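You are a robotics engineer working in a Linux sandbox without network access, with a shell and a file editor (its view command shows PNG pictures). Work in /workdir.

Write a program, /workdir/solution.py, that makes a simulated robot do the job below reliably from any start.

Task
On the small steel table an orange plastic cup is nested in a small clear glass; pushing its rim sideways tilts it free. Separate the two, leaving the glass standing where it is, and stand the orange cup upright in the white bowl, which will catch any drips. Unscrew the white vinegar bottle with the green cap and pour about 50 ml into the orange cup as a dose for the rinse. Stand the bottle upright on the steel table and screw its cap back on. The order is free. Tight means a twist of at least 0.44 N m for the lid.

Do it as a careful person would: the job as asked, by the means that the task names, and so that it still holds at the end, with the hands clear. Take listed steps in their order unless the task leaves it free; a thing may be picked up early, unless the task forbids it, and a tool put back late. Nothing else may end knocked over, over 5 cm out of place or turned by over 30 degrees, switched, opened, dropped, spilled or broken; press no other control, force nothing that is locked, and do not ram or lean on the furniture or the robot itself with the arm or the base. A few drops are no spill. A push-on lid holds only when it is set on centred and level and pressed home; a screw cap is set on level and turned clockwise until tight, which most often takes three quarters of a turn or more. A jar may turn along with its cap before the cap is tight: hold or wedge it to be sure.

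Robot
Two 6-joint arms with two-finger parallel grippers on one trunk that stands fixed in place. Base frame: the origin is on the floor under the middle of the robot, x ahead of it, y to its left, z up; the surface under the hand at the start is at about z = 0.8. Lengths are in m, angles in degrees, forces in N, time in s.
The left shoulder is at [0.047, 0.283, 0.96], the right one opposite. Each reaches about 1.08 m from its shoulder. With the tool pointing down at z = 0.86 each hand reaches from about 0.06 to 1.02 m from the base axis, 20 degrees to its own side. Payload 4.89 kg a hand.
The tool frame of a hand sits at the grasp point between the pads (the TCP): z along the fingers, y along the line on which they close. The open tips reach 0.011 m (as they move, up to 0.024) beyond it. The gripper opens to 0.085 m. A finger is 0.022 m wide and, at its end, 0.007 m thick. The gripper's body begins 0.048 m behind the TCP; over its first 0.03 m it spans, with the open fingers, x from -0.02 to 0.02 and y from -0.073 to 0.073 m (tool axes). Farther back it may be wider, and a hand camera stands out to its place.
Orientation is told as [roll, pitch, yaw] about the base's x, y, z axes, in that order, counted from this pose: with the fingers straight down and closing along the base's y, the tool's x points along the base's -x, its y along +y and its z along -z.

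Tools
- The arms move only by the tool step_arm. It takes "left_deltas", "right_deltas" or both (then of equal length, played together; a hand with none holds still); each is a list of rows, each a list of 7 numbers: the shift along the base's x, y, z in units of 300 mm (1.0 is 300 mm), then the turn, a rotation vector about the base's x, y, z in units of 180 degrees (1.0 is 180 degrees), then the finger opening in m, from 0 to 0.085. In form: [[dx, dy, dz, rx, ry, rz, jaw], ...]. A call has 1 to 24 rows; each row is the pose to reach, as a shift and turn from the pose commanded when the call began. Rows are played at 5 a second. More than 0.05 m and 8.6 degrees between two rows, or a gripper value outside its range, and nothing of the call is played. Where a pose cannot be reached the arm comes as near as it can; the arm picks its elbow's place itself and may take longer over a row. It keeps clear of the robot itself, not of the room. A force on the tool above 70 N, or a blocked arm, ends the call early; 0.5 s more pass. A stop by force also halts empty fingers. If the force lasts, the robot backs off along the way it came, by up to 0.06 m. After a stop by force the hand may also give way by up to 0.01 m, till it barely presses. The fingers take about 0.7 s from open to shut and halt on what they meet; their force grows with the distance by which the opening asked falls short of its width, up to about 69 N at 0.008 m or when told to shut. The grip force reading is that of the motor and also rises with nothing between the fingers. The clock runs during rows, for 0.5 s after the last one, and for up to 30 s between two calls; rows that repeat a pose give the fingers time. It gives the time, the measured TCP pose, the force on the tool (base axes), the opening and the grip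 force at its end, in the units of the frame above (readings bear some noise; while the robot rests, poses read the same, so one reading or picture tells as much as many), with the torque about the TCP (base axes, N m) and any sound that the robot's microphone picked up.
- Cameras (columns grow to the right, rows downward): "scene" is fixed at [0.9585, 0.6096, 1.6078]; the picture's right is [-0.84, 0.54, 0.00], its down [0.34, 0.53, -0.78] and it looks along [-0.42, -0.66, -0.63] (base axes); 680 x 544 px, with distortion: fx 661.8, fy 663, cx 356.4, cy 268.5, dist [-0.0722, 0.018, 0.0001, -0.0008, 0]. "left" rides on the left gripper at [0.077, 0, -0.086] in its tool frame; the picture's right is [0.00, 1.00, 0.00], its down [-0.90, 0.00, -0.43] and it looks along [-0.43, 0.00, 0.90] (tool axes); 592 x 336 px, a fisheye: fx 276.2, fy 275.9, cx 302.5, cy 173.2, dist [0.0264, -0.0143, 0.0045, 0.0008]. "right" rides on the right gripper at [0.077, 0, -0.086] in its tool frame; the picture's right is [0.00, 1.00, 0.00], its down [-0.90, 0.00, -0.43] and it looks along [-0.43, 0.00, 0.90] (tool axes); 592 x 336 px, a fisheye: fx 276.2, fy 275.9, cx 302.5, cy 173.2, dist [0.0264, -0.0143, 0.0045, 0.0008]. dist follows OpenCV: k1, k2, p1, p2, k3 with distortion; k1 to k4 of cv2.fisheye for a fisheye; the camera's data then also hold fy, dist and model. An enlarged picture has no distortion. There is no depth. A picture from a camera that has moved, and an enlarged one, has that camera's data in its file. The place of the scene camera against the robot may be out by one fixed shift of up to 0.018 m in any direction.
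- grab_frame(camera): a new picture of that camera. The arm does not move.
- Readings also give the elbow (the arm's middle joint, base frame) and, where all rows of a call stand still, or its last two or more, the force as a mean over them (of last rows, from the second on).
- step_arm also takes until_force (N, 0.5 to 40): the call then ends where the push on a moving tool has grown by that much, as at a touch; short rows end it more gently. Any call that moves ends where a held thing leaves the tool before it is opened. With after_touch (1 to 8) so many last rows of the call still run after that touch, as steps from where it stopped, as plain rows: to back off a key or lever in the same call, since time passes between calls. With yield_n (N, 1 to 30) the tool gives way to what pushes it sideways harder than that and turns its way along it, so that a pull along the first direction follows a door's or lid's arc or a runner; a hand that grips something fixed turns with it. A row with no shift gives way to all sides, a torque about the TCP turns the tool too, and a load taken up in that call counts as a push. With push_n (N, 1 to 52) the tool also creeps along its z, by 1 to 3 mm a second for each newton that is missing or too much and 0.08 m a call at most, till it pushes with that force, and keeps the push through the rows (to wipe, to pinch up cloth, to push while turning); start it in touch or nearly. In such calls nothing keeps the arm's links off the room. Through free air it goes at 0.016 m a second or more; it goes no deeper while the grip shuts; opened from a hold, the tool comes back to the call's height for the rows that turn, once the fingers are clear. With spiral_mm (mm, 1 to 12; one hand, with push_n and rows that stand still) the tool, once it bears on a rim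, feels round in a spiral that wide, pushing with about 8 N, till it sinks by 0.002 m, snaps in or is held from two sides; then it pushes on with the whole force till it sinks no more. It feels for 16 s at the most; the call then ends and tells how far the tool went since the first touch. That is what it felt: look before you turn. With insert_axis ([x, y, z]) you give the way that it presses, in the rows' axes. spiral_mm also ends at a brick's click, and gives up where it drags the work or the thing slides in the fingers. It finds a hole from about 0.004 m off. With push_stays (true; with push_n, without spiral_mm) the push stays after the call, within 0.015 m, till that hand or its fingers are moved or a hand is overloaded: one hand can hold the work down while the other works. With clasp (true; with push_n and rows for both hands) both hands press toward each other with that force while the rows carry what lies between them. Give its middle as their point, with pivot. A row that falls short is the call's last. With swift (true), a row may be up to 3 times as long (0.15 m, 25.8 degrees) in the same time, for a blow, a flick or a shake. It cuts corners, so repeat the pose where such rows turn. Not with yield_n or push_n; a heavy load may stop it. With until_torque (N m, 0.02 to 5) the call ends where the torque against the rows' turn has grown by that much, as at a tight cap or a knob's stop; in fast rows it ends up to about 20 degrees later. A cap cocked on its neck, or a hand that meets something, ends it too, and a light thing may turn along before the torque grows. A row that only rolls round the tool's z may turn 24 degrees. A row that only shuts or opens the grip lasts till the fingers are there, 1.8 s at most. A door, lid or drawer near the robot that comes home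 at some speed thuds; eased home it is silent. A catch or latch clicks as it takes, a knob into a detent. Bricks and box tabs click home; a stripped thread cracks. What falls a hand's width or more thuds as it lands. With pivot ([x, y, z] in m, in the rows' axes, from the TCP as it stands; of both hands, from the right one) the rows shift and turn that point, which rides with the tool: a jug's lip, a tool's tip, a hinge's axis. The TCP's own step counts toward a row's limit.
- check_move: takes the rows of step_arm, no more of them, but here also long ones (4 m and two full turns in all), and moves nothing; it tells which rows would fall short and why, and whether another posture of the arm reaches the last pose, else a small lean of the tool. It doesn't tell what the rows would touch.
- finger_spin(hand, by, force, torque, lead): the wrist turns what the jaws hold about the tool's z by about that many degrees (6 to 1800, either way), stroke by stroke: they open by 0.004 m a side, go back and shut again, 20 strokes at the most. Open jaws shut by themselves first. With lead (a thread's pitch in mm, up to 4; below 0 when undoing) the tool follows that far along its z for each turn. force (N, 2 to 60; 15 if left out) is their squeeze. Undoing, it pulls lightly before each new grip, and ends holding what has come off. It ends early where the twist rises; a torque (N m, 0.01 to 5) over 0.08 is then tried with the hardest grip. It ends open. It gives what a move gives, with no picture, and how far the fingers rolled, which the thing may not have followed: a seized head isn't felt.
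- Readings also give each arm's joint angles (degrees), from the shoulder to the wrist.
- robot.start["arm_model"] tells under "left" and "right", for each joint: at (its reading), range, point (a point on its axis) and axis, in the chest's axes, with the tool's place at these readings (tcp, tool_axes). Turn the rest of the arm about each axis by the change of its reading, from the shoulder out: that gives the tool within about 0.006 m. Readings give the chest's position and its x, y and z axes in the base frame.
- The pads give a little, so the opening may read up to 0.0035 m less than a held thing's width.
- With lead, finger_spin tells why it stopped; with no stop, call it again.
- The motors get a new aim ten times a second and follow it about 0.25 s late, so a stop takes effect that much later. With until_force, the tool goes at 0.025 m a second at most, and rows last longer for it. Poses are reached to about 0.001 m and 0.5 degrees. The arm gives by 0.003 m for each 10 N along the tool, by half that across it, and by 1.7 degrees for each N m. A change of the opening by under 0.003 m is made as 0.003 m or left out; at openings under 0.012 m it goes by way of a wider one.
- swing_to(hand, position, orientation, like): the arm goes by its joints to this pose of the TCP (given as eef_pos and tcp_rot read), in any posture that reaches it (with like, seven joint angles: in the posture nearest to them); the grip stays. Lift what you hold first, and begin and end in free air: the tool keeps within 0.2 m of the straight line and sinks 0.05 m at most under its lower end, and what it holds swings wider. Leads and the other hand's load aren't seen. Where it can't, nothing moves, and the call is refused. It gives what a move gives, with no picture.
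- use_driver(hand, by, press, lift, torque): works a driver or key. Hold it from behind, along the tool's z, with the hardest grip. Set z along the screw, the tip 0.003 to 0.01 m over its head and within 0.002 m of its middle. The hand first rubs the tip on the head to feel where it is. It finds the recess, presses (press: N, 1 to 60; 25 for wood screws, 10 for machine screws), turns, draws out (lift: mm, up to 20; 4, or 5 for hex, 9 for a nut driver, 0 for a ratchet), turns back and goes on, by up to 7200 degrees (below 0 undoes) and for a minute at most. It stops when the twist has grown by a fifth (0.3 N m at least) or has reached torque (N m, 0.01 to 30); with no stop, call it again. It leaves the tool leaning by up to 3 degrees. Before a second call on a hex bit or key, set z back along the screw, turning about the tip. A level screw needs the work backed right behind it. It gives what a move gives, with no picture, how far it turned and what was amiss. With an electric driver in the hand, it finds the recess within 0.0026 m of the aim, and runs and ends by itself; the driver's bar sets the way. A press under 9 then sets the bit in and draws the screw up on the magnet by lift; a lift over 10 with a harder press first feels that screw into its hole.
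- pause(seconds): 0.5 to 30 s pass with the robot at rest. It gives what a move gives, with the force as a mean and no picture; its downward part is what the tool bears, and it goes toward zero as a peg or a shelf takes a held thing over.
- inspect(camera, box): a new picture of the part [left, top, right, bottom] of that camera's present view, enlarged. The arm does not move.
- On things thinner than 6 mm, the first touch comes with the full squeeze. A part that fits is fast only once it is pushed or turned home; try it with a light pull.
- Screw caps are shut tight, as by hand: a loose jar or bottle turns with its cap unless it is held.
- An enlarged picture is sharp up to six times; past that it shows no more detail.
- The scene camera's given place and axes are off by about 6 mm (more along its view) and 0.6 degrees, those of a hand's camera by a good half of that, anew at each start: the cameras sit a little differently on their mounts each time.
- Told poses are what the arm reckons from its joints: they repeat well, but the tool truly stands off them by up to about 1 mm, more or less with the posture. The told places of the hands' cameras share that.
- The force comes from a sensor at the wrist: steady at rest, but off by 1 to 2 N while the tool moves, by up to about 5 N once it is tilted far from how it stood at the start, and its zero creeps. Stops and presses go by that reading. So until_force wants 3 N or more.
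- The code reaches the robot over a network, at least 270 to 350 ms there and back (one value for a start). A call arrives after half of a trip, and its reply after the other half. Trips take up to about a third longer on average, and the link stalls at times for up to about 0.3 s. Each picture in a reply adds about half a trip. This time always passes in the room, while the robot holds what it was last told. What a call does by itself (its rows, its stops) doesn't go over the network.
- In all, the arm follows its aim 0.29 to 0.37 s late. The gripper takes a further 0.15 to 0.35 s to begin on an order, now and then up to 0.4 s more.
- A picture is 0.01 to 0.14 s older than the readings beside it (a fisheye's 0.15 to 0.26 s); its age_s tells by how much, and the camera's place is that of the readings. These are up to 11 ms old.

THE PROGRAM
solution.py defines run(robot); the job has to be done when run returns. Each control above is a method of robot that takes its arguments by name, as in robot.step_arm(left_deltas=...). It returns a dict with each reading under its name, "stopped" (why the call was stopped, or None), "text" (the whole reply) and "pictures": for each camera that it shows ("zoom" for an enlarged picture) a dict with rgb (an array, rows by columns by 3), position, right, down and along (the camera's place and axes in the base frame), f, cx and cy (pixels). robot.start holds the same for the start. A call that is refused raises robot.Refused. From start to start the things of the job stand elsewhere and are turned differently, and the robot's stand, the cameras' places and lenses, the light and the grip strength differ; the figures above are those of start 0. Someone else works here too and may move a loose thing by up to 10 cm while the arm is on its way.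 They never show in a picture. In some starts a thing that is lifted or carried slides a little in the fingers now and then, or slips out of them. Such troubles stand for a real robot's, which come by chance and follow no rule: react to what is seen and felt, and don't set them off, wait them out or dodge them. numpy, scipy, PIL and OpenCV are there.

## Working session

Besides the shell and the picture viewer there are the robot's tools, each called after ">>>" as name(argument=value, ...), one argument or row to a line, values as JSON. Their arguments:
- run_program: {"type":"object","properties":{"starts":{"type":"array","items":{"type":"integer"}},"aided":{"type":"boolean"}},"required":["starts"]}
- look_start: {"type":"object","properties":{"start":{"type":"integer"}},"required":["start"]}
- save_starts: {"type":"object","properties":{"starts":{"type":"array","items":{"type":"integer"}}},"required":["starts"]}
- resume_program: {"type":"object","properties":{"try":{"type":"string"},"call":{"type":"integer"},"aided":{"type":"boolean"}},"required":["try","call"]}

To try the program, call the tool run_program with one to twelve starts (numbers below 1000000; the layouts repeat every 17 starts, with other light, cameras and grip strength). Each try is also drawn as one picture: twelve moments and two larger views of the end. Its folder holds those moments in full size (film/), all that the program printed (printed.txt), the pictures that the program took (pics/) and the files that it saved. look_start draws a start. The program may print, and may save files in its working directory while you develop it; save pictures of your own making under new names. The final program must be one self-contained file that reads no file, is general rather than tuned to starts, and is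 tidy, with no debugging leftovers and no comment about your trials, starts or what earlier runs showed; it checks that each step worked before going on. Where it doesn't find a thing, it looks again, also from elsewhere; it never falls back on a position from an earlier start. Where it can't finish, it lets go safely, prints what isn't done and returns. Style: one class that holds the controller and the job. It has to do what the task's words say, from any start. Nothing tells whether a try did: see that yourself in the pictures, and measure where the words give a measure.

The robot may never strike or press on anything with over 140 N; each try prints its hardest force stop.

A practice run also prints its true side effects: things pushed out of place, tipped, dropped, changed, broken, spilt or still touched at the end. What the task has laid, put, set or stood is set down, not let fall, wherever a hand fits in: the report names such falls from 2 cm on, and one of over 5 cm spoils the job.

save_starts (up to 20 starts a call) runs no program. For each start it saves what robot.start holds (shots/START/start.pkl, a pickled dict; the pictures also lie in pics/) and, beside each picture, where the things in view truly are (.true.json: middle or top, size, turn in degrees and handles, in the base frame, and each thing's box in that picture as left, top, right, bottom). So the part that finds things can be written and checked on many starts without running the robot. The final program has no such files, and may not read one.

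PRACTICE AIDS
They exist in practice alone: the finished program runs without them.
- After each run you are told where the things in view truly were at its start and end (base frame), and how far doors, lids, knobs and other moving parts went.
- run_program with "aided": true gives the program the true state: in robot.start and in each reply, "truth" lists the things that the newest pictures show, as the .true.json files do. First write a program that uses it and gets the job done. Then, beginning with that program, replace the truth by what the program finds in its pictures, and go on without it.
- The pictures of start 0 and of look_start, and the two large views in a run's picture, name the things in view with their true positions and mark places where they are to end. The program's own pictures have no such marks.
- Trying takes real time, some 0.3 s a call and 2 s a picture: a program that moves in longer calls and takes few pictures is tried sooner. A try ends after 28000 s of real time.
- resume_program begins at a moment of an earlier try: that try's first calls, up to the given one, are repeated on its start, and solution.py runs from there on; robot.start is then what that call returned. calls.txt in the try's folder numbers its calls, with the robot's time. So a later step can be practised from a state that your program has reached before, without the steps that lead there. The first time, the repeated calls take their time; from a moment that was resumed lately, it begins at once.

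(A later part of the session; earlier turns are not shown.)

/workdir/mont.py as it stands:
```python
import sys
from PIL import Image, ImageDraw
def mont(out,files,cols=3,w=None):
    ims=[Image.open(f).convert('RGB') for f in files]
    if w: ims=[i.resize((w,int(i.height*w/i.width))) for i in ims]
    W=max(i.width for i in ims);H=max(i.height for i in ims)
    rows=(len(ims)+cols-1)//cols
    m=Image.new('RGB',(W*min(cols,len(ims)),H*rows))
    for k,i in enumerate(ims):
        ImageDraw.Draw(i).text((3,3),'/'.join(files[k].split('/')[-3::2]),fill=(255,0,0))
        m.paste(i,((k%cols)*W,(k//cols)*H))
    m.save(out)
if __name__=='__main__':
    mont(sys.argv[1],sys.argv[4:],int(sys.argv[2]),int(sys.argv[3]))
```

>>> resume_program(
  try="007_start0",
  call=184,
  aided=true,
)

```text
start 0: the program ran to its end; ended at 409 s after 41 calls; force stops 1, the hardest at 70 N; side effects: open vinegar is still touched; picture: runs/008_start0/film.png
truly, at the start (base frame, m): dosing cup middle [0.74, 0.16, 0.843], turned 90.0 degrees; breakfast bowl middle [0.426, 0.132, 0.827], turned -150.0 degrees; cleaning vinegar bottle middle [0.593, 0.033, 0.904], turned 105.0 degrees; ware table top [0.6, 0.03, 0.8], turned 90.0 degrees; lid middle [0.593, 0.033, 1.0], turned 105.0 degrees; stud press lever middle [0.599, -0.38, 1.089], turned to -0.0 degrees (shut 0.0, open 19.0); press ram middle [0.64, -0.38, 0.991], slid to -0.0 (shut 0.0, open 0.042); small glass middle [0.74, 0.16, 0.825], turned 90.0 degrees; apron strap middle [0.498, -0.375, 0.862], its own corners [[0.536, -0.509, 0.861], [0.544, -0.249, 0.861], [0.473, -0.243, 0.861], [0.464, -0.501, 0.862]], 100% lying open
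truly, at the end (base frame, m): dosing cup middle [0.426, 0.132, 0.839], turned 90.0 degrees; breakfast bowl middle [0.426, 0.132, 0.827], turned -150.0 degrees; cleaning vinegar bottle middle [0.593, 0.034, 0.904], turned 102.0 degrees; ware table top [0.6, 0.03, 0.8], turned 90.0 degrees; lid middle [0.593, 0.034, 1.001], turned 6.0 degrees; small glass middle [0.74, 0.16, 0.825], turned 90.0 degrees; breakfast cup middle [0.86, 0.095, 0.838], turned 90.0 degrees; press ram middle [0.64, -0.38, 0.991], slid to -0.0 (shut 0.0, open 0.042); apron strap middle [0.498, -0.375, 0.862], its own corners [[0.536, -0.509, 0.861], [0.544, -0.249, 0.861], [0.473, -0.243, 0.861], [0.464, -0.501, 0.862]], 100% lying open; stud press lever middle [0.599, -0.38, 1.089], turned to -0.0 degrees (shut 0.0, open 19.0); softener bottle middle [0.89, -0.27, 0.989], turned -100.0 degrees; lid middle [0.89, -0.27, 1.11], turned -100.0 degrees
truly, parts that move: stud press lever turns from 0 (shut) to 19 (open) degrees: -0 at the start, -0 to -0 on the way, -0 at the end; press ram slides from 0 (shut) to 42 (open) mm: -0 at the start, -0 to -0 on the way, -0 at the end
s asked
off 0.0015 t 349.9 right [0.5936, 0.0345, 1.0211] [0.0, -0.2, 0.0] F [-0.82, -0.33, 0.79] T [0.01, -0.12, 0.03] w 0.0347 68.7 []
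      [([0.594, 0.033, 0.904], 110.0, 0), ([0.594, 0.035, 1.019], -78.0, 0)]
up t 352.3 right [0.5936, 0.0345, 1.0433] [0.0, -0.2, 0.0] F [-1.0, -0.1, -0.5] T [0.01, -0.14, 0.01] w 0.0347 68.9 []
  STOPPED stopped in row 4 (right hand): the force on the tool changed by as much as was asked
off 0.003 t 356.8 right [0.5941, 0.0354, 1.0295] [0.0, 0.2, 0.0] F [-0.91, -0.52, 0.53] T [0.0, -0.14, 0.05] w 0.0347 68.9 []
      [([0.593, 0.033, 0.904], 110.0, 0), ([0.594, 0.035, 1.028], -78.0, 1)]
up t 359.1 right [0.594, 0.0353, 1.0516] [0.1, 0.2, 0.0] F [-0.2, -0.3, -0.8] T [0.03, -0.03, 0.0] w 0.0347 68.6 []
  STOPPED stopped in row 3 (right hand): the force on the tool passed its limit at 70 N (the readings are from after the stop)
  STOPPED stopped in row 4 (right hand): the force on the tool changed by as much as was asked
off 0.0045 t 363.5 right [0.5946, 0.0373, 1.0311] [-0.2, 0.4, -0.1] F [-1.15, -0.15, 0.46] T [0.03, -0.21, 0.02] w 0.0347 69.1 [('stops so far', '1, the hardest at 70 N')]
      [([0.593, 0.033, 0.904], 110.0, 0), ([0.594, 0.037, 1.029], -78.0, 1)]
up t 365.9 right [0.5942, 0.0371, 1.0531] [-0.2, 0.4, -0.1] F [-0.9, -0.1, -0.5] T [-0.02, -0.15, 0.0] w 0.0347 68.8 [('stops so far', '1, the hardest at 70 N')]
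  STOPPED stopped in row 17 (right hand): the force on the tool changed by as much as was asked
seat t 373.0 right [0.5941, 0.033, 1.0057] [0.1, -0.2, -0.1] F [-1.12, -0.37, 0.65] T [0.03, -0.13, 0.03] w 0.0347 68.8 [('stops so far', '1, the hardest at 70 N')]
      [([0.594, 0.033, 0.904], 110.0, 0), ([0.594, 0.033, 1.004], -78.0, 0)]
      [([0.593, 0.033, 0.904], 110.0, 0), ([0.594, 0.033, 1.004], -78.0, 0)]
 t 378.8 left [0.5931, 0.0329, 0.9104] [-1.0, 85.2, 123.7] F [-6.55, 3.35, 1.57] T [0.16, 0.09, 0.46] w 0.0633 40.5 [('stops so far', '1, the hardest at 70 N')]
  STOPPED the twist at the wrist rose to the torque asked for
spin t 407.7 right [0.5934, 0.0337, 1.0095] [-0.3, 0.0, -34.9] F [-0.9, 0.26, -0.24] T [-0.02, -0.07, 0.0] w 0.052 0.0 [('stops so far', '1, the hardest at 70 N'), ('fingers rolled', 248.0), ('strokes', 4)]
 t 407.7 left [0.593, 0.033, 0.9101] [-0.4, 85.2, 124.2] F [-5.9, 3.73, 1.38] T [0.11, 0.1, 0.34] w 0.0649 43.2 [('stops so far', '1, the hardest at 70 N'), ('fingers rolled', 248.0), ('strokes', 4)]
      [([0.593, 0.034, 0.904], 102.0, 0), ([0.593, 0.034, 1.001], 6.0, 0)]
```

```bash
cd /workdir; head -8 runs/008_start0/printed.txt; python3 -c "
from PIL import Image
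im=Image.new('RGB',(400*6,227*6))
for s in range(17):
    for k,c in enumerate(['left','right']):
        im.paste(Image.open(f'shots/{s}/pics/000_{c}.png').resize((400,227)),(((s%3)*2+k)*400,(s//3)*227))
im.save('m.png')"
```

```text
      [([0.591, 0.037, 0.905], 110.0, 2), ([0.405, -0.108, 1.152], -33.0, 1)]
      [([0.593, 0.033, 0.904], 110.0, 0), ([0.405, -0.108, 1.152], -33.0, 1)]
 t 329.9 left [0.5932, 0.0329, 0.9104] [-1.4, 85.2, 123.3] F [-5.56, 2.81, 1.18] T [0.16, 0.04, 0.42] w 0.0633 40.5 []
      [([0.594, 0.033, 0.904], 110.0, 0), ([0.405, -0.108, 1.152], -33.0, 1)]
 t 334.7 right [0.5942, 0.0329, 1.0398] [0.0, 0.1, 0.0] F [-0.69, 0.18, -0.72] T [0.0, -0.14, 0.01] w 0.0347 68.5 []
      [([0.594, 0.033, 0.904], 110.0, 0), ([0.594, 0.033, 1.038], -78.0, 1)]
  STOPPED stopped in row 17 (right hand): the force on the tool changed by as much as was asked
off 0 t 342.4 right [0.5943, 0.0331, 1.0058] [0.0, -0.3, 0.0] F [-0.84, -0.53, -0.43] T [0.01, -0.15, 0.0] w 0.0347 68.5 []
```

View /workdir/m.png

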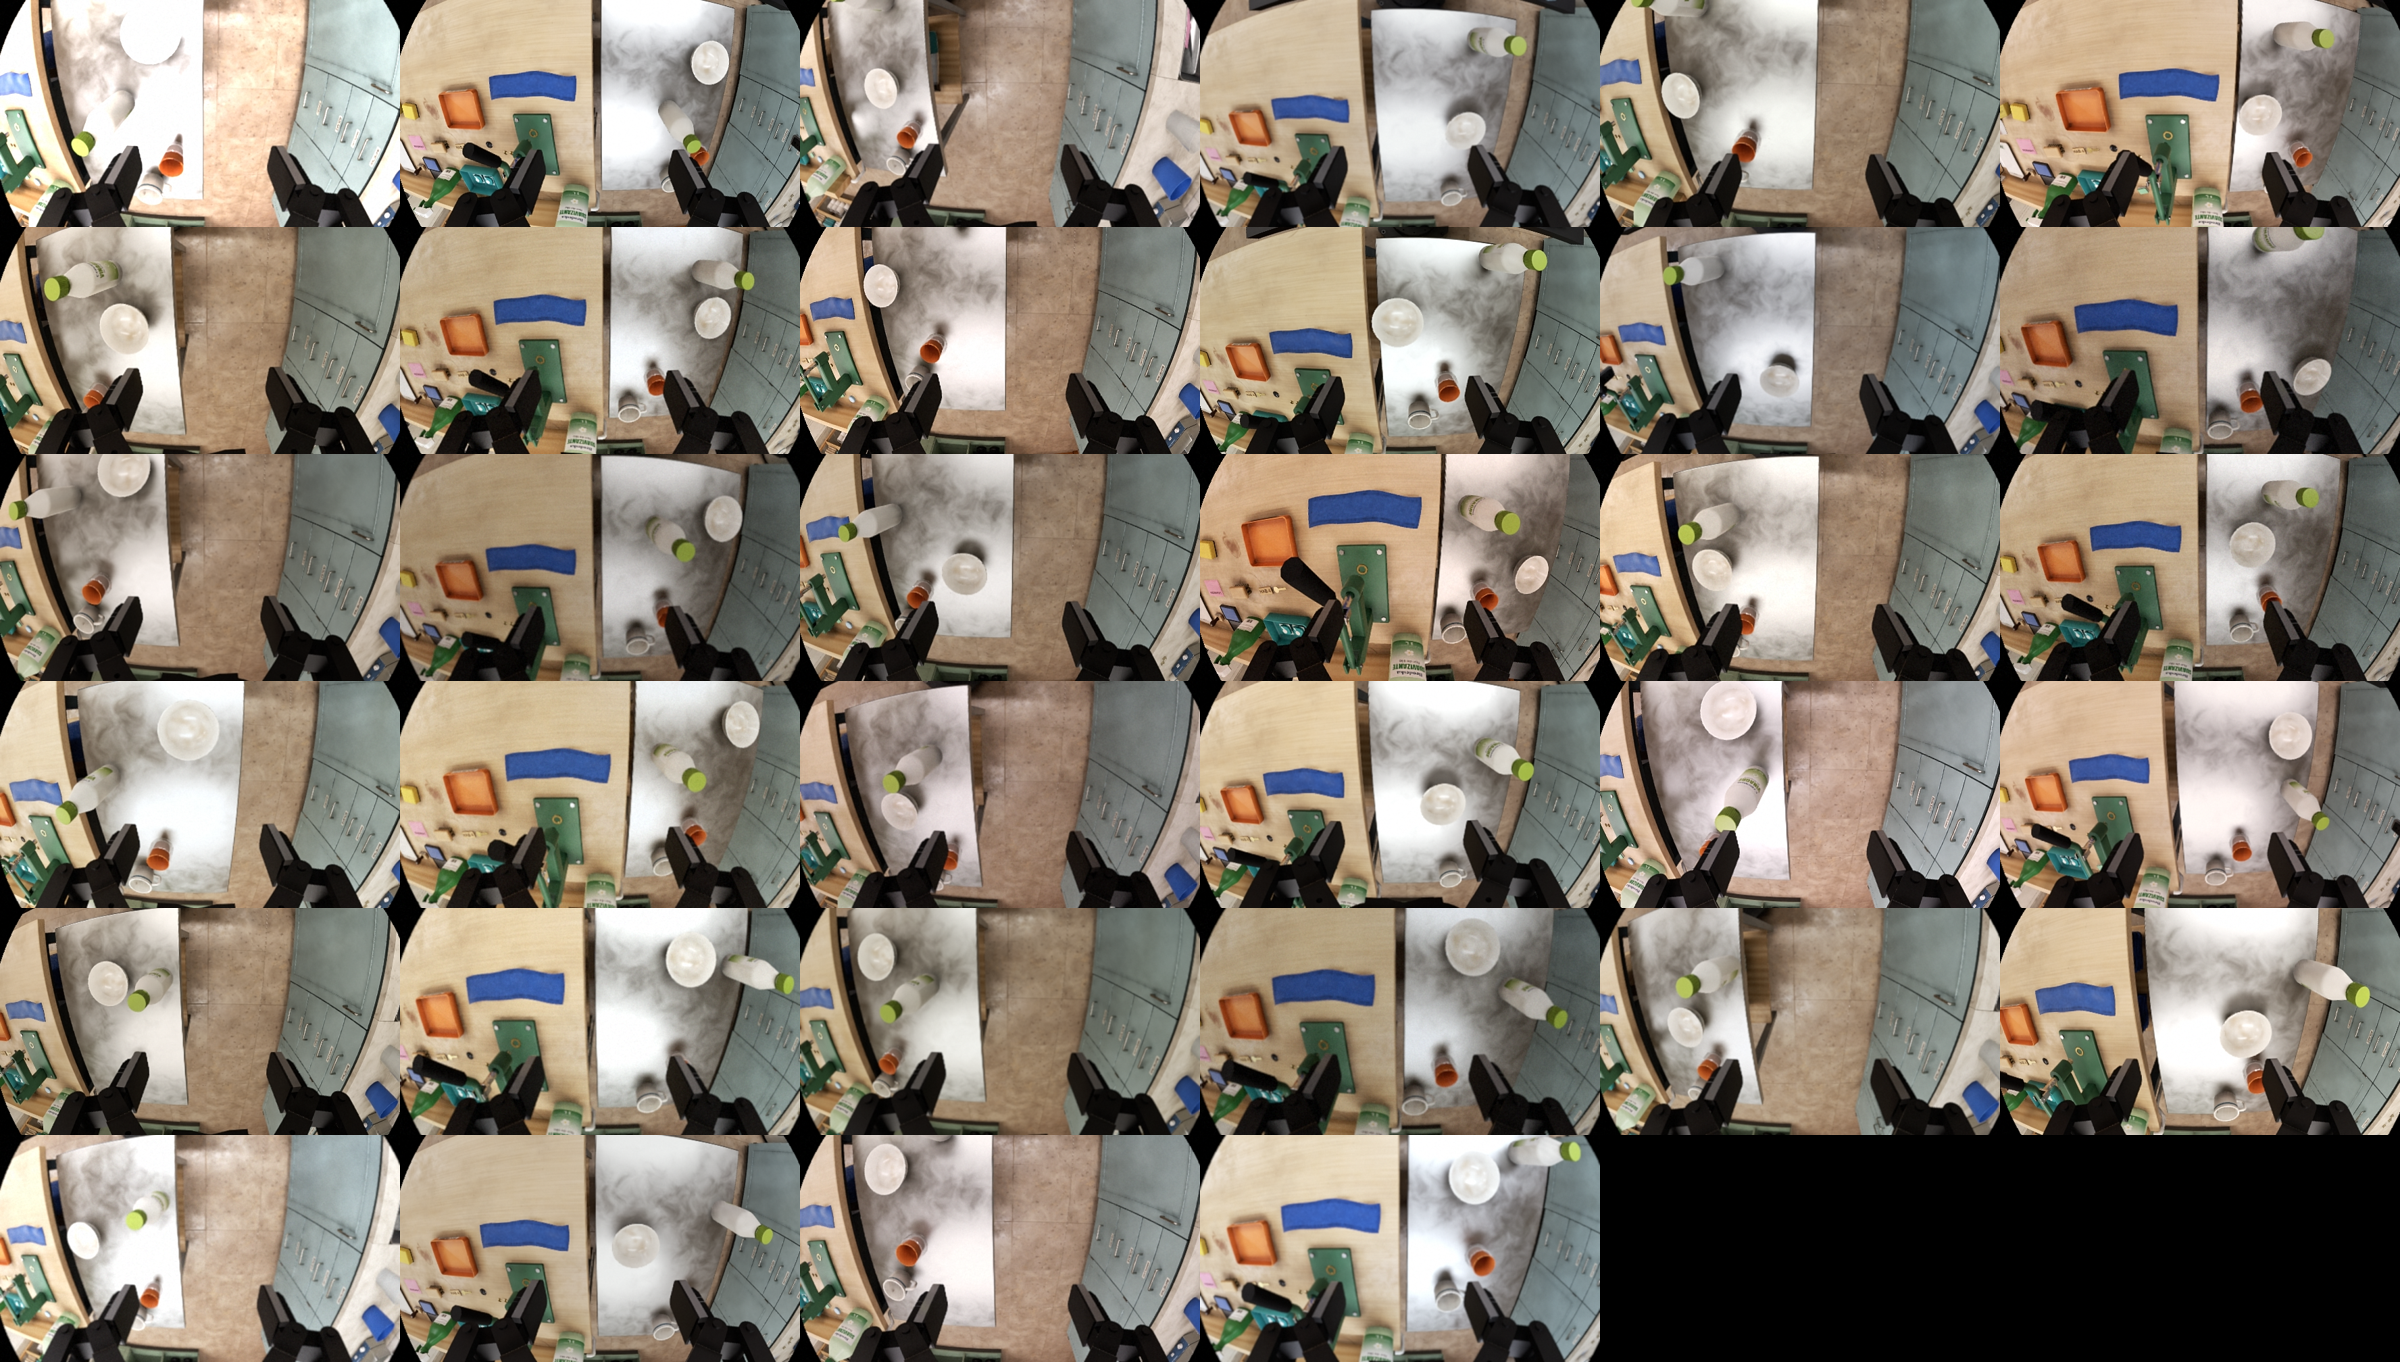

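```bash
cd /workdir
cat > dev/room.py <<'E'
exec(open('dev/base.py').read())
import pickle
def cam(s): return pickle.load(open(f'shots/{s}/start.pkl','rb'))['pictures']['scene']
def ray(c,u,v):
    K=np.array([[c['f'],0,c['cx']],[0,c['fy'],c['cy']],[0,0,1]]); x,y=cv2.undistortPoints(np.array([[[u,v]]],float),K,c['dist'])[0,0]
    return c['right']*x+c['down']*y+c['along']
def at(s,u,v,z):
    c=cam(s); d=ray(c,u,v); return c['position']+d*(z-c['position'][2])/d[2]
T={0:(0.6,0.03),2:(0.6,-0.02),10:(0.65,0.03),12:(0.65,0.03),13:(0.65,0.03),5:(0.65,-0.02),7:(0.6,0.03),15:(0.65,0.08)}
def rel(s,*a): p=at(s,*a); print(s,a,p,'rel',p[:2]-T[s])
rel(0,446,217,0.86); rel(0,35,385,0.86); rel(0,597,388,0.8); rel(0,434,258,0.8); rel(2,306,155,0.86); rel(2,481,208,0.8); rel(2,463,527,0.8)
print('platform'); rel(2,628,207,0.797); rel(2,620,130,0.797); rel(2,418,115,0.797); rel(7,446,125,0.797)
print('cabinet'); rel(12,522,35,0.9); rel(12,655,150,0.9); rel(13,430,45,0.9); rel(13,678,125,0.9)
print('board'); rel(2,0,420,1.0); rel(2,150,455,1.0); rel(10,46,325,0.86)
print('press base'); rel(0,247,243,0.87); rel(0,125,290,0.87); rel(0,104,255,0.87)
def tri(a,b):
    A=0;B=0
    for s,u,v in(a,b):
        c=cam(s); d=ray(c,u,v); d/=np.linalg.norm(d); M=np.eye(3)-np.outer(d,d); A=A+M; B=B+M@(c['position']-[*T[s],0])
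    print('tri',np.linalg.solve(A,B))
tri((0,250,88),(2,147,146)); tri((10,280,106),(12,132,266)); tri((10,150,160),(12,222,425))
E
python3 dev/room.py
```

```text
0 (446, 217, 0.86) [ 0.2187 -0.2187  0.86  ] rel [-0.3813 -0.2487]
0 (35, 385, 0.86) [ 1.0156 -0.2     0.86  ] rel [ 0.4156 -0.23  ]
0 (597, 388, 0.8) [0.2562 0.227  0.8   ] rel [-0.3438  0.197 ]
0 (434, 258, 0.8) [ 0.27   -0.1845  0.8   ] rel [-0.33   -0.2145]
2 (306, 155, 0.86) [ 0.1827 -0.2643  0.86  ] rel [-0.4173 -0.2443]
2 (481, 208, 0.8) [0.2259 0.1839 0.8   ] rel [-0.3741  0.2039]
2 (463, 527, 0.8) [0.9465 0.184  0.8   ] rel [0.3465 0.204 ]
platform
2 (628, 207, 0.797) [0.149  0.5543 0.797 ] rel [-0.451   0.5743]
2 (620, 130, 0.797) [-0.1569  0.5742  0.797 ] rel [-0.7569  0.5942]
2 (418, 115, 0.797) [-0.1074 -0.0075  0.797 ] rel [-0.7074  0.0125]
7 (446, 125, 0.797) [-0.1186  0.0095  0.797 ] rel [-0.7186 -0.0205]
cabinet
12 (522, 35, 0.9) [0.0653 0.8989 0.9   ] rel [-0.5847  0.8689]
12 (655, 150, 0.9) [0.6493 0.8848 0.9   ] rel [-0.0007  0.8548]
13 (430, 45, 0.9) [0.0108 1.0287 0.9   ] rel [-0.6392  0.9987]
13 (678, 125, 0.9) [0.8922 1.0528 0.9   ] rel [0.2422 1.0228]
board
2 (0, 420, 1.0) [ 0.9643 -0.5343  1.    ] rel [ 0.3643 -0.5143]
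2 (150, 455, 1.0) [ 0.9663 -0.2899  1.    ] rel [ 0.3663 -0.2699]
10 (46, 325, 0.86) [ 1.0545 -0.2688  0.86  ] rel [ 0.4045 -0.2988]
press base
0 (247, 243, 0.87) [ 0.5972 -0.3401  0.87  ] rel [-0.0028 -0.3701]
0 (125, 290, 0.87) [ 0.8336 -0.3302  0.87  ] rel [ 0.2336 -0.3602]
0 (104, 255, 0.87) [ 0.8367 -0.4493  0.87  ] rel [ 0.2367 -0.4793]
tri [-0.0619 -0.4046  1.1592]
tri [-0.0757 -0.4104  1.1569]
tri [ 0.188  -0.3752  1.0938]
```

```bash
cd /workdir; cat > dev/p0_head.py <<'E'
"""Dose about 50 ml of vinegar into the orange cup, which is stood in the white bowl, and cap the bottle again.

Lengths are in m and angles in degrees, in the robot's base frame. A pose is a pair (position, rotation matrix).
"""
import itertools

import cv2
import numpy as np
from scipy.optimize import least_squares
from scipy.spatial.transform import Rotation

UP = np.array([0.0, 0.0, 1.0])
TOOL_DOWN = np.diag([-1.0, 1.0, -1.0])
MIRROR = np.diag([1.0, -1.0, 1.0])
HANDS = ('left', 'right')
OPEN = 0.085

TABLE_Z = 0.8
TABLE_HALF = np.array([0.34, 0.19])

# Round things are stacks of rings: (height over the thing's reference point, radius).
CUP = ((0.0, 0.0310), (-0.070, 0.0228))                            # from the middle of the rim
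CAP = ((0.011, 0.0172), (0.010, 0.0178), (-0.011, 0.0180))         # from the middle of the cap
COLLAR = ((0.0008, 0.0173), (-0.0008, 0.0173))                     # the green ring that stays on the neck
CAP_ON_BOTTLE = CAP + ((-0.0158, 0.0173),)
CUP_HEIGHT = 0.070
NESTED_RIM_Z = TABLE_Z + 0.078
STOOD_RIM_Z = TABLE_Z + 0.074
BOWL_RIM = (TABLE_Z + 0.053, 0.063)
MUG_RIM = (TABLE_Z + 0.075, 0.0355)
CAP_Z = TABLE_Z + 0.200
COLLAR_HEIGHT = 0.185
MOUTH_HEIGHT = 0.208
MOUTH_RADIUS = 0.014


def unit(v):
    return v / np.linalg.norm(v)


def heading(azimuth):
    a = np.radians(azimuth)
    return np.array([np.cos(a), np.sin(a), 0.0])


def turn(axis, angle):
    return Rotation.from_rotvec(unit(np.asarray(axis, float)) * np.radians(angle)).as_matrix()


def at_height(p, z):
    return np.array([p[0], p[1], z])


def apart(a, b):
    """Distance of two places, seen from above."""
    return float(np.hypot(a[0] - b[0], a[1] - b[1]))

E
cat > dev/p1_vision.py <<'E'

# ---------------------------------------------------------------- pictures

def project(view, points):
    """Pixels of base-frame points in a picture; points behind the camera land far outside it."""
    x, y, z = np.moveaxis((points - view['position']) @ view['axes'], -1, 0)
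    k = view.get('dist')
    if view.get('model') == 'fisheye':
        r = np.maximum(np.hypot(x, y), 1e-9)
        a = np.minimum(np.arctan2(r, z), 1.5)
        scale = a * (1 + k[0] * a ** 2 + k[1] * a ** 4 + k[2] * a ** 6 + k[3] * a ** 8) / r
        u, v = x * scale, y * scale
    else:
        u, v = x / np.maximum(z, 1e-6), y / np.maximum(z, 1e-6)
        if view.get('model') == 'radial':
            r2 = np.minimum(u * u + v * v, 2.0)
            scale = 1 + k[0] * r2 + k[1] * r2 ** 2 + k[4] * r2 ** 3
            u, v = (u * scale + 2 * k[2] * u * v + k[3] * (r2 + 2 * u * u),
                    v * scale + k[2] * (r2 + 2 * v * v) + 2 * k[3] * u * v)
    return np.stack([view['cx'] + view['f'] * u, view['cy'] + view.get('fy', view['f']) * v], -1)


def sight_line(view, pixel):
    """Unit direction in which a pixel looks."""
    lens = np.array([[view['f'], 0, view['cx']], [0, view.get('fy', view['f']), view['cy']], [0, 0, 1]])
    spot = np.array([[pixel]], float)
    if view.get('model') == 'fisheye':
        flat = cv2.fisheye.undistortPoints(spot, lens, np.asarray(view['dist'], float))
    else:
        flat = cv2.undistortPoints(spot, lens, np.asarray(view.get('dist', np.zeros(5)), float))
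    return unit(view['axes'] @ np.append(flat[0, 0], 1.0))


def onto_level(view, point, z):
    """Where the line from the camera through a point meets the height z."""
    way = point - view['position']
    return view['position'] + way * (z - view['position'][2]) / way[2]


def corrected(view, error):
    """The picture with its camera's told place and axes put right by (shift, turn) in the camera's axes."""
    position, axes = view['told']
    return dict(view, position=position + axes @ error[:3], axes=axes @ Rotation.from_rotvec(error[3:]).as_matrix())


def resample(view, image, points):
    """Values of an image at a grid of base-frame points, and which of them lie in the picture."""
    uv = np.clip(project(view, points), -1e4, 1e4).astype(np.float32)
    rows, columns = image.shape[:2]
    inside = (uv[..., 0] > 1) & (uv[..., 0] < columns - 2) & (uv[..., 1] > 1) & (uv[..., 1] < rows - 2)
    return cv2.remap(image, uv[..., 0], uv[..., 1], cv2.INTER_LINEAR, borderMode=cv2.BORDER_REPLICATE), inside


def level_grid(centre, half, step, z):
    x, y = (c + np.arange(-round(h / step), round(h / step) + 1) * step for c, h in zip(centre[:2], half))
    return np.stack([*np.meshgrid(x, y, indexing='ij'), np.full((len(x), len(y)), z)], -1)


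def colour_mask(view, colour):
    smooth = cv2.GaussianBlur(view['rgb'], (0, 0), 0.7 if 'model' in view else 1.2)
    hue, saturation, value = cv2.split(cv2.cvtColor(smooth, cv2.COLOR_RGB2HSV))
    if colour == 'orange':
        mask = ((hue < 14) | (hue > 175)) & (saturation > 125) | (hue < 27) & (saturation > 150)
        return (mask & (value > 35)).astype(np.uint8)
    return ((hue > 28) & (hue < 54) & (saturation > 80) & (value > 24)).astype(np.uint8)


def blobs(view, colour, least=25):
    """Outlines of the patches of one colour, as arrays of pixels."""
    outlines, _ = cv2.findContours(colour_mask(view, colour), cv2.RETR_EXTERNAL, cv2.CHAIN_APPROX_NONE)
    return [outline[:, 0] for outline in outlines if cv2.contourArea(outline) >= least]


def ring_points(rings, centre, axis=UP, count=48):
    first = unit(np.cross(axis, [0.6, 0.8, 0.0] if abs(axis[2]) > 0.5 else UP))
    angles = np.linspace(0, 2 * np.pi, count, endpoint=False)[:, None]
    circle = np.cos(angles) * first + np.sin(angles) * np.cross(axis, first)
    return np.concatenate([centre + height * axis + radius * circle for height, radius in rings])


def fit_outline(view, outline, rings, centre, axis=UP, hinge=None):
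    """Fit the silhouette of a round thing to the outline of a patch.

    The thing's place is free, and so is its turn about hinge if that is given. Returns its reference point,
    its axis and the share of its silhouette that the outline bears out.
    """
    rows, columns = view['rgb'].shape[:2]
    hull = cv2.convexHull(outline)
    outline = outline[::max(1, len(outline) // 400)]
    edge = np.array([p for p in outline.astype(float)
                     if cv2.pointPolygonTest(hull, (p[0], p[1]), True) < 2.5
                     and 1 < p[0] < columns - 2 and 1 < p[1] < rows - 2])
    if len(edge) < 12:
        return centre, axis, 0.0
    angles = np.linspace(0, 2 * np.pi, 120, endpoint=False)
    normals = np.stack([np.cos(angles), np.sin(angles)])
    reach = edge @ normals + 0.5
    pixel = np.linalg.norm(centre - view['position']) / view['f']

    def placed(x):
        return centre + x[:3] * 0.01, axis if hinge is None else turn(hinge, x[3] * 10) @ axis

    def gaps(x):
        return reach - (project(view, ring_points(rings, *placed(x))) @ normals).max(0)

    def misfit(x):
        return np.append(gaps(x).max(1), x * 0.002 / pixel * 0.05)

    x = np.zeros(3 if hinge is None else 4)
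    fine = max(0.0003 / pixel, 0.6)
    for scale in (8 * fine, 3 * fine, fine):
        x = least_squares(misfit, x, loss='cauchy', f_scale=scale, diff_step=None, max_nfev=25).x
    borne = (np.abs(gaps(x).max(0)) < 2 * fine).mean()
    return (*placed(x), float(borne))


def find_coloured(view, colour, rings, z, accept):
    """The best upright match of a coloured round thing whose reference point is at the height z, or None.

    accept(place) tells where the thing may be. Gives its place, and its place as told by its size alone.
    """
    best = None
    middle = np.mean([height for height, _ in rings])
    girth = 2 * max(radius for _, radius in rings)
    for outline in blobs(view, colour):
        spot, size = cv2.minEnclosingCircle(outline)
        way = sight_line(view, spot)
        if way[2] > -0.1:
            continue
        guess = onto_level(view, view['position'] + way, z + middle) - middle * UP
        distance = np.linalg.norm(guess - view['position'])
        if not (0.5 < 2 * size * distance / view['f'] / girth < 2.4 and accept(guess)):
            continue
        free, _, borne = fit_outline(view, outline, rings, guess)
        place = onto_level(view, free + middle * UP, z + middle) - middle * UP
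        off_size = np.linalg.norm(place - free) / distance
        score = borne - 2 * off_size
        if borne > 0.45 and off_size < 0.16 and accept(place) and (best is None or score > best['score']):
            best = dict(place=place, free=free, score=score, view=view)
    return best


def rim_scores(view, grid, radius):
    """For each point of a level grid, how well the picture shows a round edge of that radius about it."""
    step = grid[1, 0, 0] - grid[0, 0, 0]
    per_step = step * view['f'] / np.linalg.norm(grid.mean((0, 1)) - view['position'])
    grey = cv2.cvtColor(view['rgb'], cv2.COLOR_RGB2GRAY).astype(np.float32)
    flat, inside = resample(view, cv2.GaussianBlur(grey, (0, 0), max(0.5, 0.5 * per_step)), grid)
    along_x, along_y = cv2.Scharr(flat, cv2.CV_32F, 0, 1) / 32, cv2.Scharr(flat, cv2.CV_32F, 1, 0) / 32
    weight = inside / (along_x ** 2 + along_y ** 2 + 3.0 ** 2)
    span = int(radius / step) + 4
    x, y = np.mgrid[-span:span + 1, -span:span + 1] * step
    band = np.exp(-0.5 * ((np.hypot(x, y) - radius) / max(0.7 * step, 0.001)) ** 2)
    band /= band.sum()
    twice = 2 * np.arctan2(y, x)
    parts = (((along_x ** 2 - along_y ** 2) * weight, np.cos(twice)), (2 * along_x * along_y * weight, np.sin(twice)))
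    return sum(cv2.filter2D(field.astype(np.float32), -1, (band * wave).astype(np.float32),
                            borderType=cv2.BORDER_CONSTANT) for field, wave in parts)


def peak(scores, grid):
    index = np.unravel_index(np.argmax(scores), scores.shape)
    return grid[index].copy(), float(scores[index])


def find_table(views):
    """Middle of the steel top: the rectangle of its size that is colourless inside and coloured or dark outside."""
    step = 0.005
    grid = level_grid((0.6, 0.0), (0.65, 0.6), step, TABLE_Z)
    steel = 0.0
    for view in views:
        rgb, inside = resample(view, view['rgb'].astype(np.float32), grid)
        top, low = rgb.max(-1), rgb.min(-1)
        steel = steel + inside * np.where(top > 50, np.clip((0.2 - (top - low) / (top + 1)) / 0.08, -1, 1), -0.3)
    beyond = np.abs(level_grid((0, 0), TABLE_HALF + 0.04, step, 0)[..., :2]) - TABLE_HALF
    outside = beyond.max(-1)
    kernel = np.where(outside > 0, -1.0, np.where(outside > -0.04, 1.0, 0.2))
    scores = cv2.filter2D(steel.astype(np.float32), -1, kernel.astype(np.float32), borderType=cv2.BORDER_CONSTANT)
    return peak(scores, grid)[0]

E
cat > dev/tv.py <<'E'
import sys,pickle,json,time
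exec(open('dev/p0_head.py').read()); exec(open('dev/p1_vision.py').read())
np.set_printoptions(precision=3,suppress=True,linewidth=200)
def mk(p):
    ax=np.stack([p['right'],p['down'],p['along']],1); return dict(p,axes=ax,position=np.array(p['position']),told=(np.array(p['position']),ax))
for s in map(int,sys.argv[1:]):
    d=pickle.load(open(f'shots/{s}/start.pkl','rb')); th={}
    for c in ['scene','left','right']:
        for t in json.load(open(f'shots/{s}/pics/000_{c}.true.json'))['things']:
            if t['name']=='lid' and t['centre'][2]>1.05: continue
            th.setdefault(t['name'],np.array(t.get('centre',t.get('top'))))
    V={c:mk(p) for c,p in d['pictures'].items()}
    t0=time.time(); tab=find_table(V.values()); out=f"{s} tab {((tab-th['ware table'])[:2]*1000).round()}"
    acc=lambda p:(np.abs(p[:2]-tab[:2])<TABLE_HALF+0.01).all()
    for name,col,rings,z in(('lid','green',CAP_ON_BOTTLE,CAP_Z),('dosing cup','orange',CUP,NESTED_RIM_Z)):
        out+=' |'+name[-3:]
        for c in('scene','left','right'):
            f=find_coloured(V[c],col,rings,z,acc)
            out+=' -' if f is None else f" {np.linalg.norm((f['place']-th[name])[:2])*1000:.0f}({f['score']:.1f})"
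    out+=' |bowl'; g=level_grid(tab,TABLE_HALF+0.07,0.002,BOWL_RIM[0])
    for c in('scene','left','right'):
        sc=rim_scores(V[c],g,BOWL_RIM[1]); p,v=peak(sc,g); v2=np.where(np.linalg.norm(g-p,axis=-1)>0.03,sc,0).max()
        out+=f" {np.linalg.norm((p-th['breakfast bowl'])[:2])*1000:.0f}({v:.2f}/{v2:.2f})"
    out+=' |mug'; g=level_grid(tab,TABLE_HALF+0.04,0.002,MUG_RIM[0]); sc=rim_scores(V['scene'],g,MUG_RIM[1]); sc[np.linalg.norm(g[...,:2]-th['dosing cup'][:2],axis=-1)<0.055]=0; p,v=peak(sc,g); v2=np.where(np.linalg.norm(g-p,axis=-1)>0.04,sc,0).max()
    print(out,p[:2],f'{v:.2f}/{v2:.2f} {time.time()-t0:.1f}s')
E
python3 dev/tv.py $(seq 0 16)
```

```text
0 tab [10. 10.] |lid 17(1.0) 5(0.8) 2(1.0) |cup 14(0.6) - 8(0.5) |bowl 14(0.80/0.43) 2(0.47/0.33) 3(0.93/0.39) |mug [0.876 0.074] 0.89/0.44 0.8s
1 tab [10. 15.] |lid 22(0.8) - 3(1.0) |cup 16(0.7) 6(0.5) - |bowl 18(0.79/0.46) 5(0.94/0.39) 7(0.76/0.42) |mug [0.85  0.121] 0.86/0.47 0.4s
2 tab [ 10. -20.] |lid 27(0.8) 7(0.4) 2(1.0) |cup 14(0.7) 9(0.5) 3(0.6) |bowl 18(0.71/0.42) 5(0.95/0.28) 5(0.80/0.36) |mug [ 0.852 -0.088] 0.89/0.54 0.5s
3 tab [5. 5.] |lid 3(1.0) 3(1.0) 5(0.9) |cup 7(0.9) - - |bowl 49(0.55/0.49) 6(0.83/0.33) 8(0.96/0.35) |mug [ 0.915 -0.153] 0.87/0.44 0.6s
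4 tab [ 5. 10.] |lid 23(0.8) - 3(0.9) |cup 15(0.6) 7(0.7) 7(0.6) |bowl 14(0.65/0.40) 6(0.92/0.27) 4(0.86/0.30) |mug [ 0.763 -0.01 ] 0.87/0.45 0.5s
5 tab [  0. -20.] |lid 23(1.0) 3(1.0) 4(0.5) |cup 29(0.5) - 9(0.5) |bowl 21(0.81/0.34) 9(0.67/0.36) 11(0.97/0.37) |mug [ 0.922 -0.21 ] 0.85/0.59 0.4s
6 tab [ 0. 10.] |lid 20(1.0) 4(0.9) 7(1.0) |cup 17(0.6) - - |bowl 17(0.90/0.59) 1(0.62/0.42) 7(0.95/0.33) |mug [ 0.842 -0.012] 0.87/0.52 0.5s
7 tab [ 10. -15.] |lid 31(0.9) 5(1.0) 1(0.9) |cup 18(0.6) - - |bowl 19(0.68/0.58) 4(0.82/0.35) 4(0.96/0.33) |mug [ 0.844 -0.129] 0.92/0.50 0.5s
8 tab [15. 10.] |lid 42(0.8) 5(0.9) 1(1.0) |cup 22(0.6) - - |bowl 28(0.62/0.57) 4(0.73/0.33) 1(0.79/0.40) |mug [ 0.859 -0.124] 0.89/0.42 0.5s
9 tab [  5. -10.] |lid 13(1.0) 4(0.9) 1(1.0) |cup 11(0.7) - - |bowl 16(0.87/0.51) 6(0.74/0.43) 5(0.96/0.34) |mug [ 0.877 -0.104] 0.92/0.47 0.4s
10 tab [-10.   5.] |lid 29(0.8) 5(0.9) 6(0.8) |cup 19(0.5) - - |bowl 22(0.66/0.51) 4(0.77/0.35) 8(0.78/0.39) |mug [0.914 0.047] 0.90/0.46 0.5s
11 tab [20. 10.] |lid 8(1.0) 4(0.7) 8(0.9) |cup 8(0.6) - 9(0.6) |bowl 9(0.87/0.49) 5(0.71/0.36) 4(0.83/0.34) |mug [ 0.898 -0.118] 0.89/0.55 0.5s
12 tab [ 0. 15.] |lid 13(1.0) 6(0.9) 3(1.0) |cup 8(0.7) - - |bowl 11(0.61/0.53) 8(0.94/0.35) 3(0.81/0.44) |mug [ 0.904 -0.017] 0.90/0.62 0.4s
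13 tab [ 5. 15.] |lid 37(1.0) 4(1.0) 4(0.9) |cup 23(0.6) - 4(0.5) |bowl 29(0.75/0.50) 6(0.97/0.34) 3(0.80/0.39) |mug [ 0.541 -0.077] 0.48/0.44 0.7s
14 tab [25. 10.] |lid 27(0.9) 5(1.0) 3(1.0) |cup 27(0.6) - - |bowl 27(0.62/0.40) 5(0.81/0.32) 3(0.86/0.38) |mug [ 0.865 -0.004] 0.87/0.50 0.5s
15 tab [ 0. 15.] |lid 7(0.9) 4(0.9) 6(1.0) |cup 3(0.6) 10(0.5) - |bowl 9(0.71/0.55) 2(0.97/0.39) 7(0.78/0.37) |mug [0.916 0.107] 0.85/0.52 0.4s
16 tab [20.  5.] |lid 13(0.8) - 9(0.9) |cup 9(0.6) 4(0.4) 5(0.5) |bowl 9(0.85/0.53) 0(0.93/0.41) 7(0.75/0.36) |mug [ 0.798 -0.069] 0.89/0.53 0.5s
```

```bash
cd /workdir; cat > dev/p2_arm.py <<'E'

# ---------------------------------------------------------------- arms and the room
# The left arm is the mirror image of the right one. Joint sets have six angles, from the shoulder to the wrist.

SHOULDER = np.array([0.06, -0.42, 0.96])
UPPER_ARM, FOREARM, WRIST_SIDE, WRIST_LINK, TOOL_LENGTH = 0.425, 0.392, 0.134, 0.100, 0.242
JOINT_LOW = np.array([-120.0, -85.0, 12.0, -60.0, -160.0, -170.0])
JOINT_HIGH = np.array([120.0, 100.0, 156.0, 267.0, 160.0, 170.0])
WRIST_BEND = 14.0   # the wrist stays this far from its stretched, singular posture


def dot(a, b):
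    return (a * b).sum(-1)


def arm_joints(hand, p, rot, wrist):
    """Joint sets for arrays of poses, with the wrist bent to the side `wrist` (1 or -1); NaN where there is none."""
    if hand == 'left':
        p, rot = p @ MIRROR, MIRROR @ rot @ MIRROR
    tool_x, tool_z = rot[..., 0], rot[..., 2]
    v = p - TOOL_LENGTH * tool_z - SHOULDER
    with np.errstate(invalid='ignore', divide='ignore'):
        pan = np.arctan2(v[..., 1], v[..., 0]) - np.arcsin(WRIST_SIDE / np.hypot(v[..., 0], v[..., 1]))
        out = np.stack([np.cos(pan), np.sin(pan), 0 * pan], -1)
        inward = np.cross(UP, out)
        bend = wrist * np.arccos(np.clip(dot(tool_z, inward), -1, 1))
        link = np.cross(tool_z, inward) / np.sin(bend)[..., None]
        v = v - WRIST_LINK * link
        far, high = dot(v, out), v[..., 2]
        elbow = np.arccos((far ** 2 + high ** 2 - UPPER_ARM ** 2 - FOREARM ** 2) / (2 * UPPER_ARM * FOREARM))
        lift = np.arctan2(far, high) - np.arctan2(FOREARM * np.sin(elbow), UPPER_ARM + FOREARM * np.cos(elbow))
        nod = np.radians((np.degrees(lift + elbow - np.arctan2(dot(link, out), link[..., 2])) + 166) % 360 - 76)
        roll = np.arctan2(dot(np.cross(-link, tool_x), tool_z), dot(-link, tool_x))
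    return np.degrees(np.stack([pan, lift, elbow, nod, bend, roll], -1))


def in_range(q):
    return ((q > JOINT_LOW) & (q < JOINT_HIGH)).all(-1) & (np.abs(q[..., 4]) > WRIST_BEND)


def arm_chain(hand, q):
    """Tool poses for an array of joint sets, and the points and directions along the arm."""
    pan, lift, elbow, nod, bend, roll = np.moveaxis(np.radians(q)[..., None], -2, 0)
    out = np.concatenate([np.cos(pan), np.sin(pan), 0 * pan], -1)
    inward = np.cross(UP, out)

    def leaning(angle):
        return np.sin(angle) * out + np.cos(angle) * UP

    at_elbow = SHOULDER + UPPER_ARM * leaning(lift)
    at_wrist = at_elbow + FOREARM * leaning(lift + elbow)
    link = leaning(lift + elbow - nod + np.pi / 2)
    tool_z = np.cos(bend) * inward + np.sin(bend) * np.cross(inward, link)
    tool_x = -np.cos(roll) * link - np.sin(roll) * np.cross(tool_z, link)
    p = at_wrist + WRIST_SIDE * inward + WRIST_LINK * link + TOOL_LENGTH * tool_z
    rot = np.stack([tool_x, np.cross(tool_z, tool_x), tool_z], -1)
    chain = [SHOULDER + 0 * out, at_elbow, at_wrist, inward, link]
    if hand == 'left':
        return p @ MIRROR, MIRROR @ rot @ MIRROR, [c @ MIRROR for c in chain]
    return p, rot, chain


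def hand_balls(jaw):
    """Balls (x, y, z, radius) in the tool frame that cover the hand, with its camera and the box opposite."""
    pad = jaw / 2 + 0.007
    tips = 0.011 + 0.17 * min(OPEN - jaw, 0.06)
    balls = [(0, 0, -0.070, 0.024), (0, 0, -0.108, 0.041), (0, 0, -0.150, 0.041), (0, 0, -0.195, 0.041),
             (0, 0, -0.250, 0.046), (0.083, 0, -0.099, 0.022), (0.055, 0, -0.108, 0.014)]
    for side in (1, -1):
        balls += [(0, side * pad, tips - 0.009, 0.012), (0, side * pad, tips - 0.026, 0.013),
                  (0, side * (pad + 0.010), tips - 0.043, 0.016), (0, side * (0.5 * pad + 0.036), -0.052, 0.017),
                  (0, side * (0.4 * pad + 0.035), -0.076, 0.018), (0, side * 0.024, -0.068, 0.021),
                  (-0.050, side * 0.009, -0.078, 0.021), (-0.050, side * 0.009, -0.100, 0.021)]
    return np.array(balls)


ARM_BALLS = 23   # so many balls of robot_balls lie on the arm; the hand's and its load's follow


def robot_balls(hand, q, jaw, load=()):
    """Middles and radii of balls that cover one arm, its hand and the load (balls in the tool frame)."""
    p, rot, (shoulder, elbow, wrist, inward, link) = arm_chain(hand, q)
    balls = [(shoulder + s * (elbow - shoulder) + 0.138 * inward, 0.066 if s in (0, 1) else 0.052)
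             for s in np.linspace(0, 1, 7)]
    balls += [(shoulder, 0.07), (elbow + 0.06 * inward, 0.062)]
    balls += [(elbow + s * (wrist - elbow) + 0.007 * inward, 0.062 if s == 0 else 0.046) for s in np.linspace(0, 1, 9)]
    balls += [(wrist - 0.012 * inward, 0.046), (wrist + 0.07 * inward, 0.042)]
    balls += [(wrist + WRIST_SIDE * inward + s * link, 0.045) for s in (-0.018, 0.03, 0.075)]
    own = np.concatenate([hand_balls(jaw), np.reshape(load, (-1, 4))])
    on_tool = p[..., None, :] + own[:, :3] @ np.swapaxes(rot, -1, -2)
    return (np.concatenate([np.stack([middle for middle, _ in balls], -2), on_tool], -2),
            np.concatenate([[radius for _, radius in balls], own[:, 3]]))


def box(low, high):
    low, high = np.array(low, float), np.array(high, float)
    return 'box', (low + high) / 2, (high - low) / 2


def post(place, radius, top):
    return 'post', at_height(place, top), radius


def furniture(table):
    """The robot's stand, the steel table about its middle, and the workbench and the cupboard beside it."""
    at = at_height(table, 0.0)
    beside = [((-0.40, -2.0, 0), (0.43, -0.225, 0.865)),     # workbench
              ((-0.01, -0.47, 0), (0.25, -0.35, 0.885)),     # press: foot, frame, lever
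              ((0.02, -0.445, 0), (0.23, -0.375, 1.10)),
              ((-0.09, -0.43, 1.06), (0.05, -0.39, 1.175)),
              ((0.35, -2.0, 0), (0.43, -0.25, 1.12)),        # the bench's back board
              ((-1.0, 0.82, 0), (1.5, 2.0, 0.95))]           # cupboard
    return ([box(at + low, at + high) for low, high in beside]
            + [post(at + (0.29, -0.30, 0), 0.055, 1.125), post(at + (0.39, -0.21, 0), 0.03, 0.96),
               box((-0.18, -0.58, 0), (0.18, 0.58, 0.805)), post((-0.11, 0.0), 0.04, 2.0)])


def table_top(table):
    return box(at_height(table[:2] - TABLE_HALF - 0.01, 0.0), at_height(table[:2] + TABLE_HALF + 0.01, TABLE_Z))


def distance_to(obstacle, points):
    kind, middle, size = obstacle
    v = points - middle
    if kind == 'box':
        beyond = np.abs(v) - size
    else:
        beyond = np.stack([np.hypot(v[..., 0], v[..., 1]) - size, v[..., 2]], -1)
    return np.linalg.norm(np.maximum(beyond, 0), axis=-1) + np.minimum(beyond.max(-1), 0)


def ball_gaps(a, a_radii, b, b_radii):
    """Least gap between two sets of balls, for each of an array of postures."""
    squares = dot(a, a)[..., :, None] + dot(b, b)[..., None, :] - 2 * a @ np.swapaxes(b, -1, -2)
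    return (np.sqrt(np.maximum(squares, 0)) - a_radii[:, None] - b_radii).min((-1, -2))


def clearance(hand, q, jaw, obstacles, load=(), other=None):
    """Least gap from the arm to the obstacles, to itself and to the balls of the other arm; -1 out of range."""
    valid = in_range(q)
    gaps = np.full(valid.shape, -1.0)
    if not valid.any():
        return gaps
    middles, radii = robot_balls(hand, q[valid], jaw, load)
    gap = ball_gaps(middles[:, ARM_BALLS:], radii[ARM_BALLS:], middles[:, :16], radii[:16]) - 0.005
    gap = np.minimum(gap, ball_gaps(middles[:, 20:ARM_BALLS], radii[20:ARM_BALLS], middles[:, :8], radii[:8]))
    for obstacle in obstacles:
        gap = np.minimum(gap, (distance_to(obstacle, middles[:, 1:]) - radii[1:]).min(-1))
    if other is not None:
        gap = np.minimum(gap, ball_gaps(middles, radii, *other))
    gaps[valid] = gap
    return gaps


def pointing(azimuth, dip, roll=0.0):
    """Tool axes with the fingers pointing to an azimuth, dipped below level, the camera on top unless rolled."""
    z = np.cos(np.radians(dip)) * heading(azimuth) - np.sin(np.radians(dip)) * UP
    y = -heading(azimuth + 90)
    return np.stack([np.cross(y, z), y, z], -1) @ turn(UP, roll)


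def between(start, goal, shift=0.02, angle=5.0):
    """Poses along the straight line and the shortest turn from start to goal, both included, as two arrays."""
    spin = Rotation.from_matrix(goal[1] @ start[1].T).as_rotvec()
    count = int(max(np.linalg.norm(goal[0] - start[0]) / shift, np.degrees(np.linalg.norm(spin)) / angle)) + 2
    s = np.linspace(0, 1, count)[:, None]
    return start[0] + s * (goal[0] - start[0]), Rotation.from_rotvec(s * spin).as_matrix() @ start[1]


def joined(*paths):
    return tuple(np.concatenate(part) for part in zip(*paths))

E
cat > dev/lib.py <<'E'
import sys,pickle,json,time,glob
for f in('p0_head','p1_vision','p2_arm'): exec(open(f'/workdir/dev/{f}.py').read())
np.set_printoptions(precision=4,suppress=True,linewidth=200)
def mk(p):
    ax=np.stack([p['right'],p['down'],p['along']],1); return dict(p,axes=ax,position=np.array(p['position']),told=(np.array(p['position']),ax))
def load(png):
    return mk(dict(json.load(open(png[:-4]+'.json')),rgb=cv2.imread(png)[...,::-1].copy()))
E
cat > dev/t.py <<'E'
exec(open('dev/lib.py').read())
ims=[]
def draw(png,hand,p,R,jaw,w,off,extra=None):
    v=load(png); v['position']=v['position']+off; im=v['rgb'][...,::-1].copy(); q=arm_joints(hand,np.array(p),R,w); 
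    pp,RR,_=arm_chain(hand,q); print(q,pp,np.abs(RR-R).max())
    m,r=robot_balls(hand,q,jaw); print(len(r)-len(hand_balls(jaw)))
    for c,rad in zip(m,r):
        uv=project(v,c); cv2.circle(im,(int(uv[0]),int(uv[1])),int(rad*v['f']/((c-v['position'])@v['axes'][:,2])),(0,255,255),1)
    ims.append(cv2.resize(im,(680,545)))
off=np.array([-0.8437,0.5368,0])*0.0165+np.array([ 0.3361,0.5282,-0.7798])*0.002
draw('runs/003_start0/pics/004_zoom.png','left',[0.74,0.16,0.95],turn(UP,57.5)@TOOL_DOWN,0.085,1,off)
draw('runs/003_start0/pics/006_zoom.png','left',[0.74,0.16,0.95],turn(UP,-32.5)@TOOL_DOWN,0.085,1,off)
draw('runs/004_start0/pics/049_zoom.png','left',[0.593,0.033,0.91],pointing(-55,5),0.064,-1,off)
draw('runs/004_start0/pics/056_zoom.png','right',[0.593,0.033,1.006],TOOL_DOWN,0.06,1,off)
draw('shots/12/pics/000_scene.png','right',[0.5381, -0.1569, 1.1641],TOOL_DOWN,0.085,1,0*off)
draw('shots/0/pics/000_scene.png','left',[0.5057, 0.2428, 1.1444],TOOL_DOWN,0.085,1,off)
cv2.imwrite('m.png',np.vstack([np.hstack(ims[:3]),np.hstack(ims[3:])]))
E
python3 dev/t.py
```

```text
[ 10.318   34.6495  72.8118 107.4613  90.      67.818 ] [0.74 0.16 0.95] 1.1102230246251565e-16
23
[ 10.318   34.6495  72.8118 107.4613  90.     -22.182 ] [0.74 0.16 0.95] 3.3306690738754696e-16
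23
[  7.827   26.5142 115.754   44.9345 -43.0617  -5.3718] [0.593 0.033 0.91 ] 8.81239525796218e-16
23
[ 29.3172  28.6627  73.8486 102.5113  90.      29.3172] [0.593 0.033 1.006] 8.337192056256712e-17
23
[14.6097  5.0846 81.5851 86.6697 90.     14.6097] [ 0.5381 -0.1569  1.1641] 2.220446049250313e-16
23
[ 5.4584 -4.2447 93.8697 89.625  90.      5.4584] [0.5057 0.2428 1.1444] 6.677930779962395e-17
23
```

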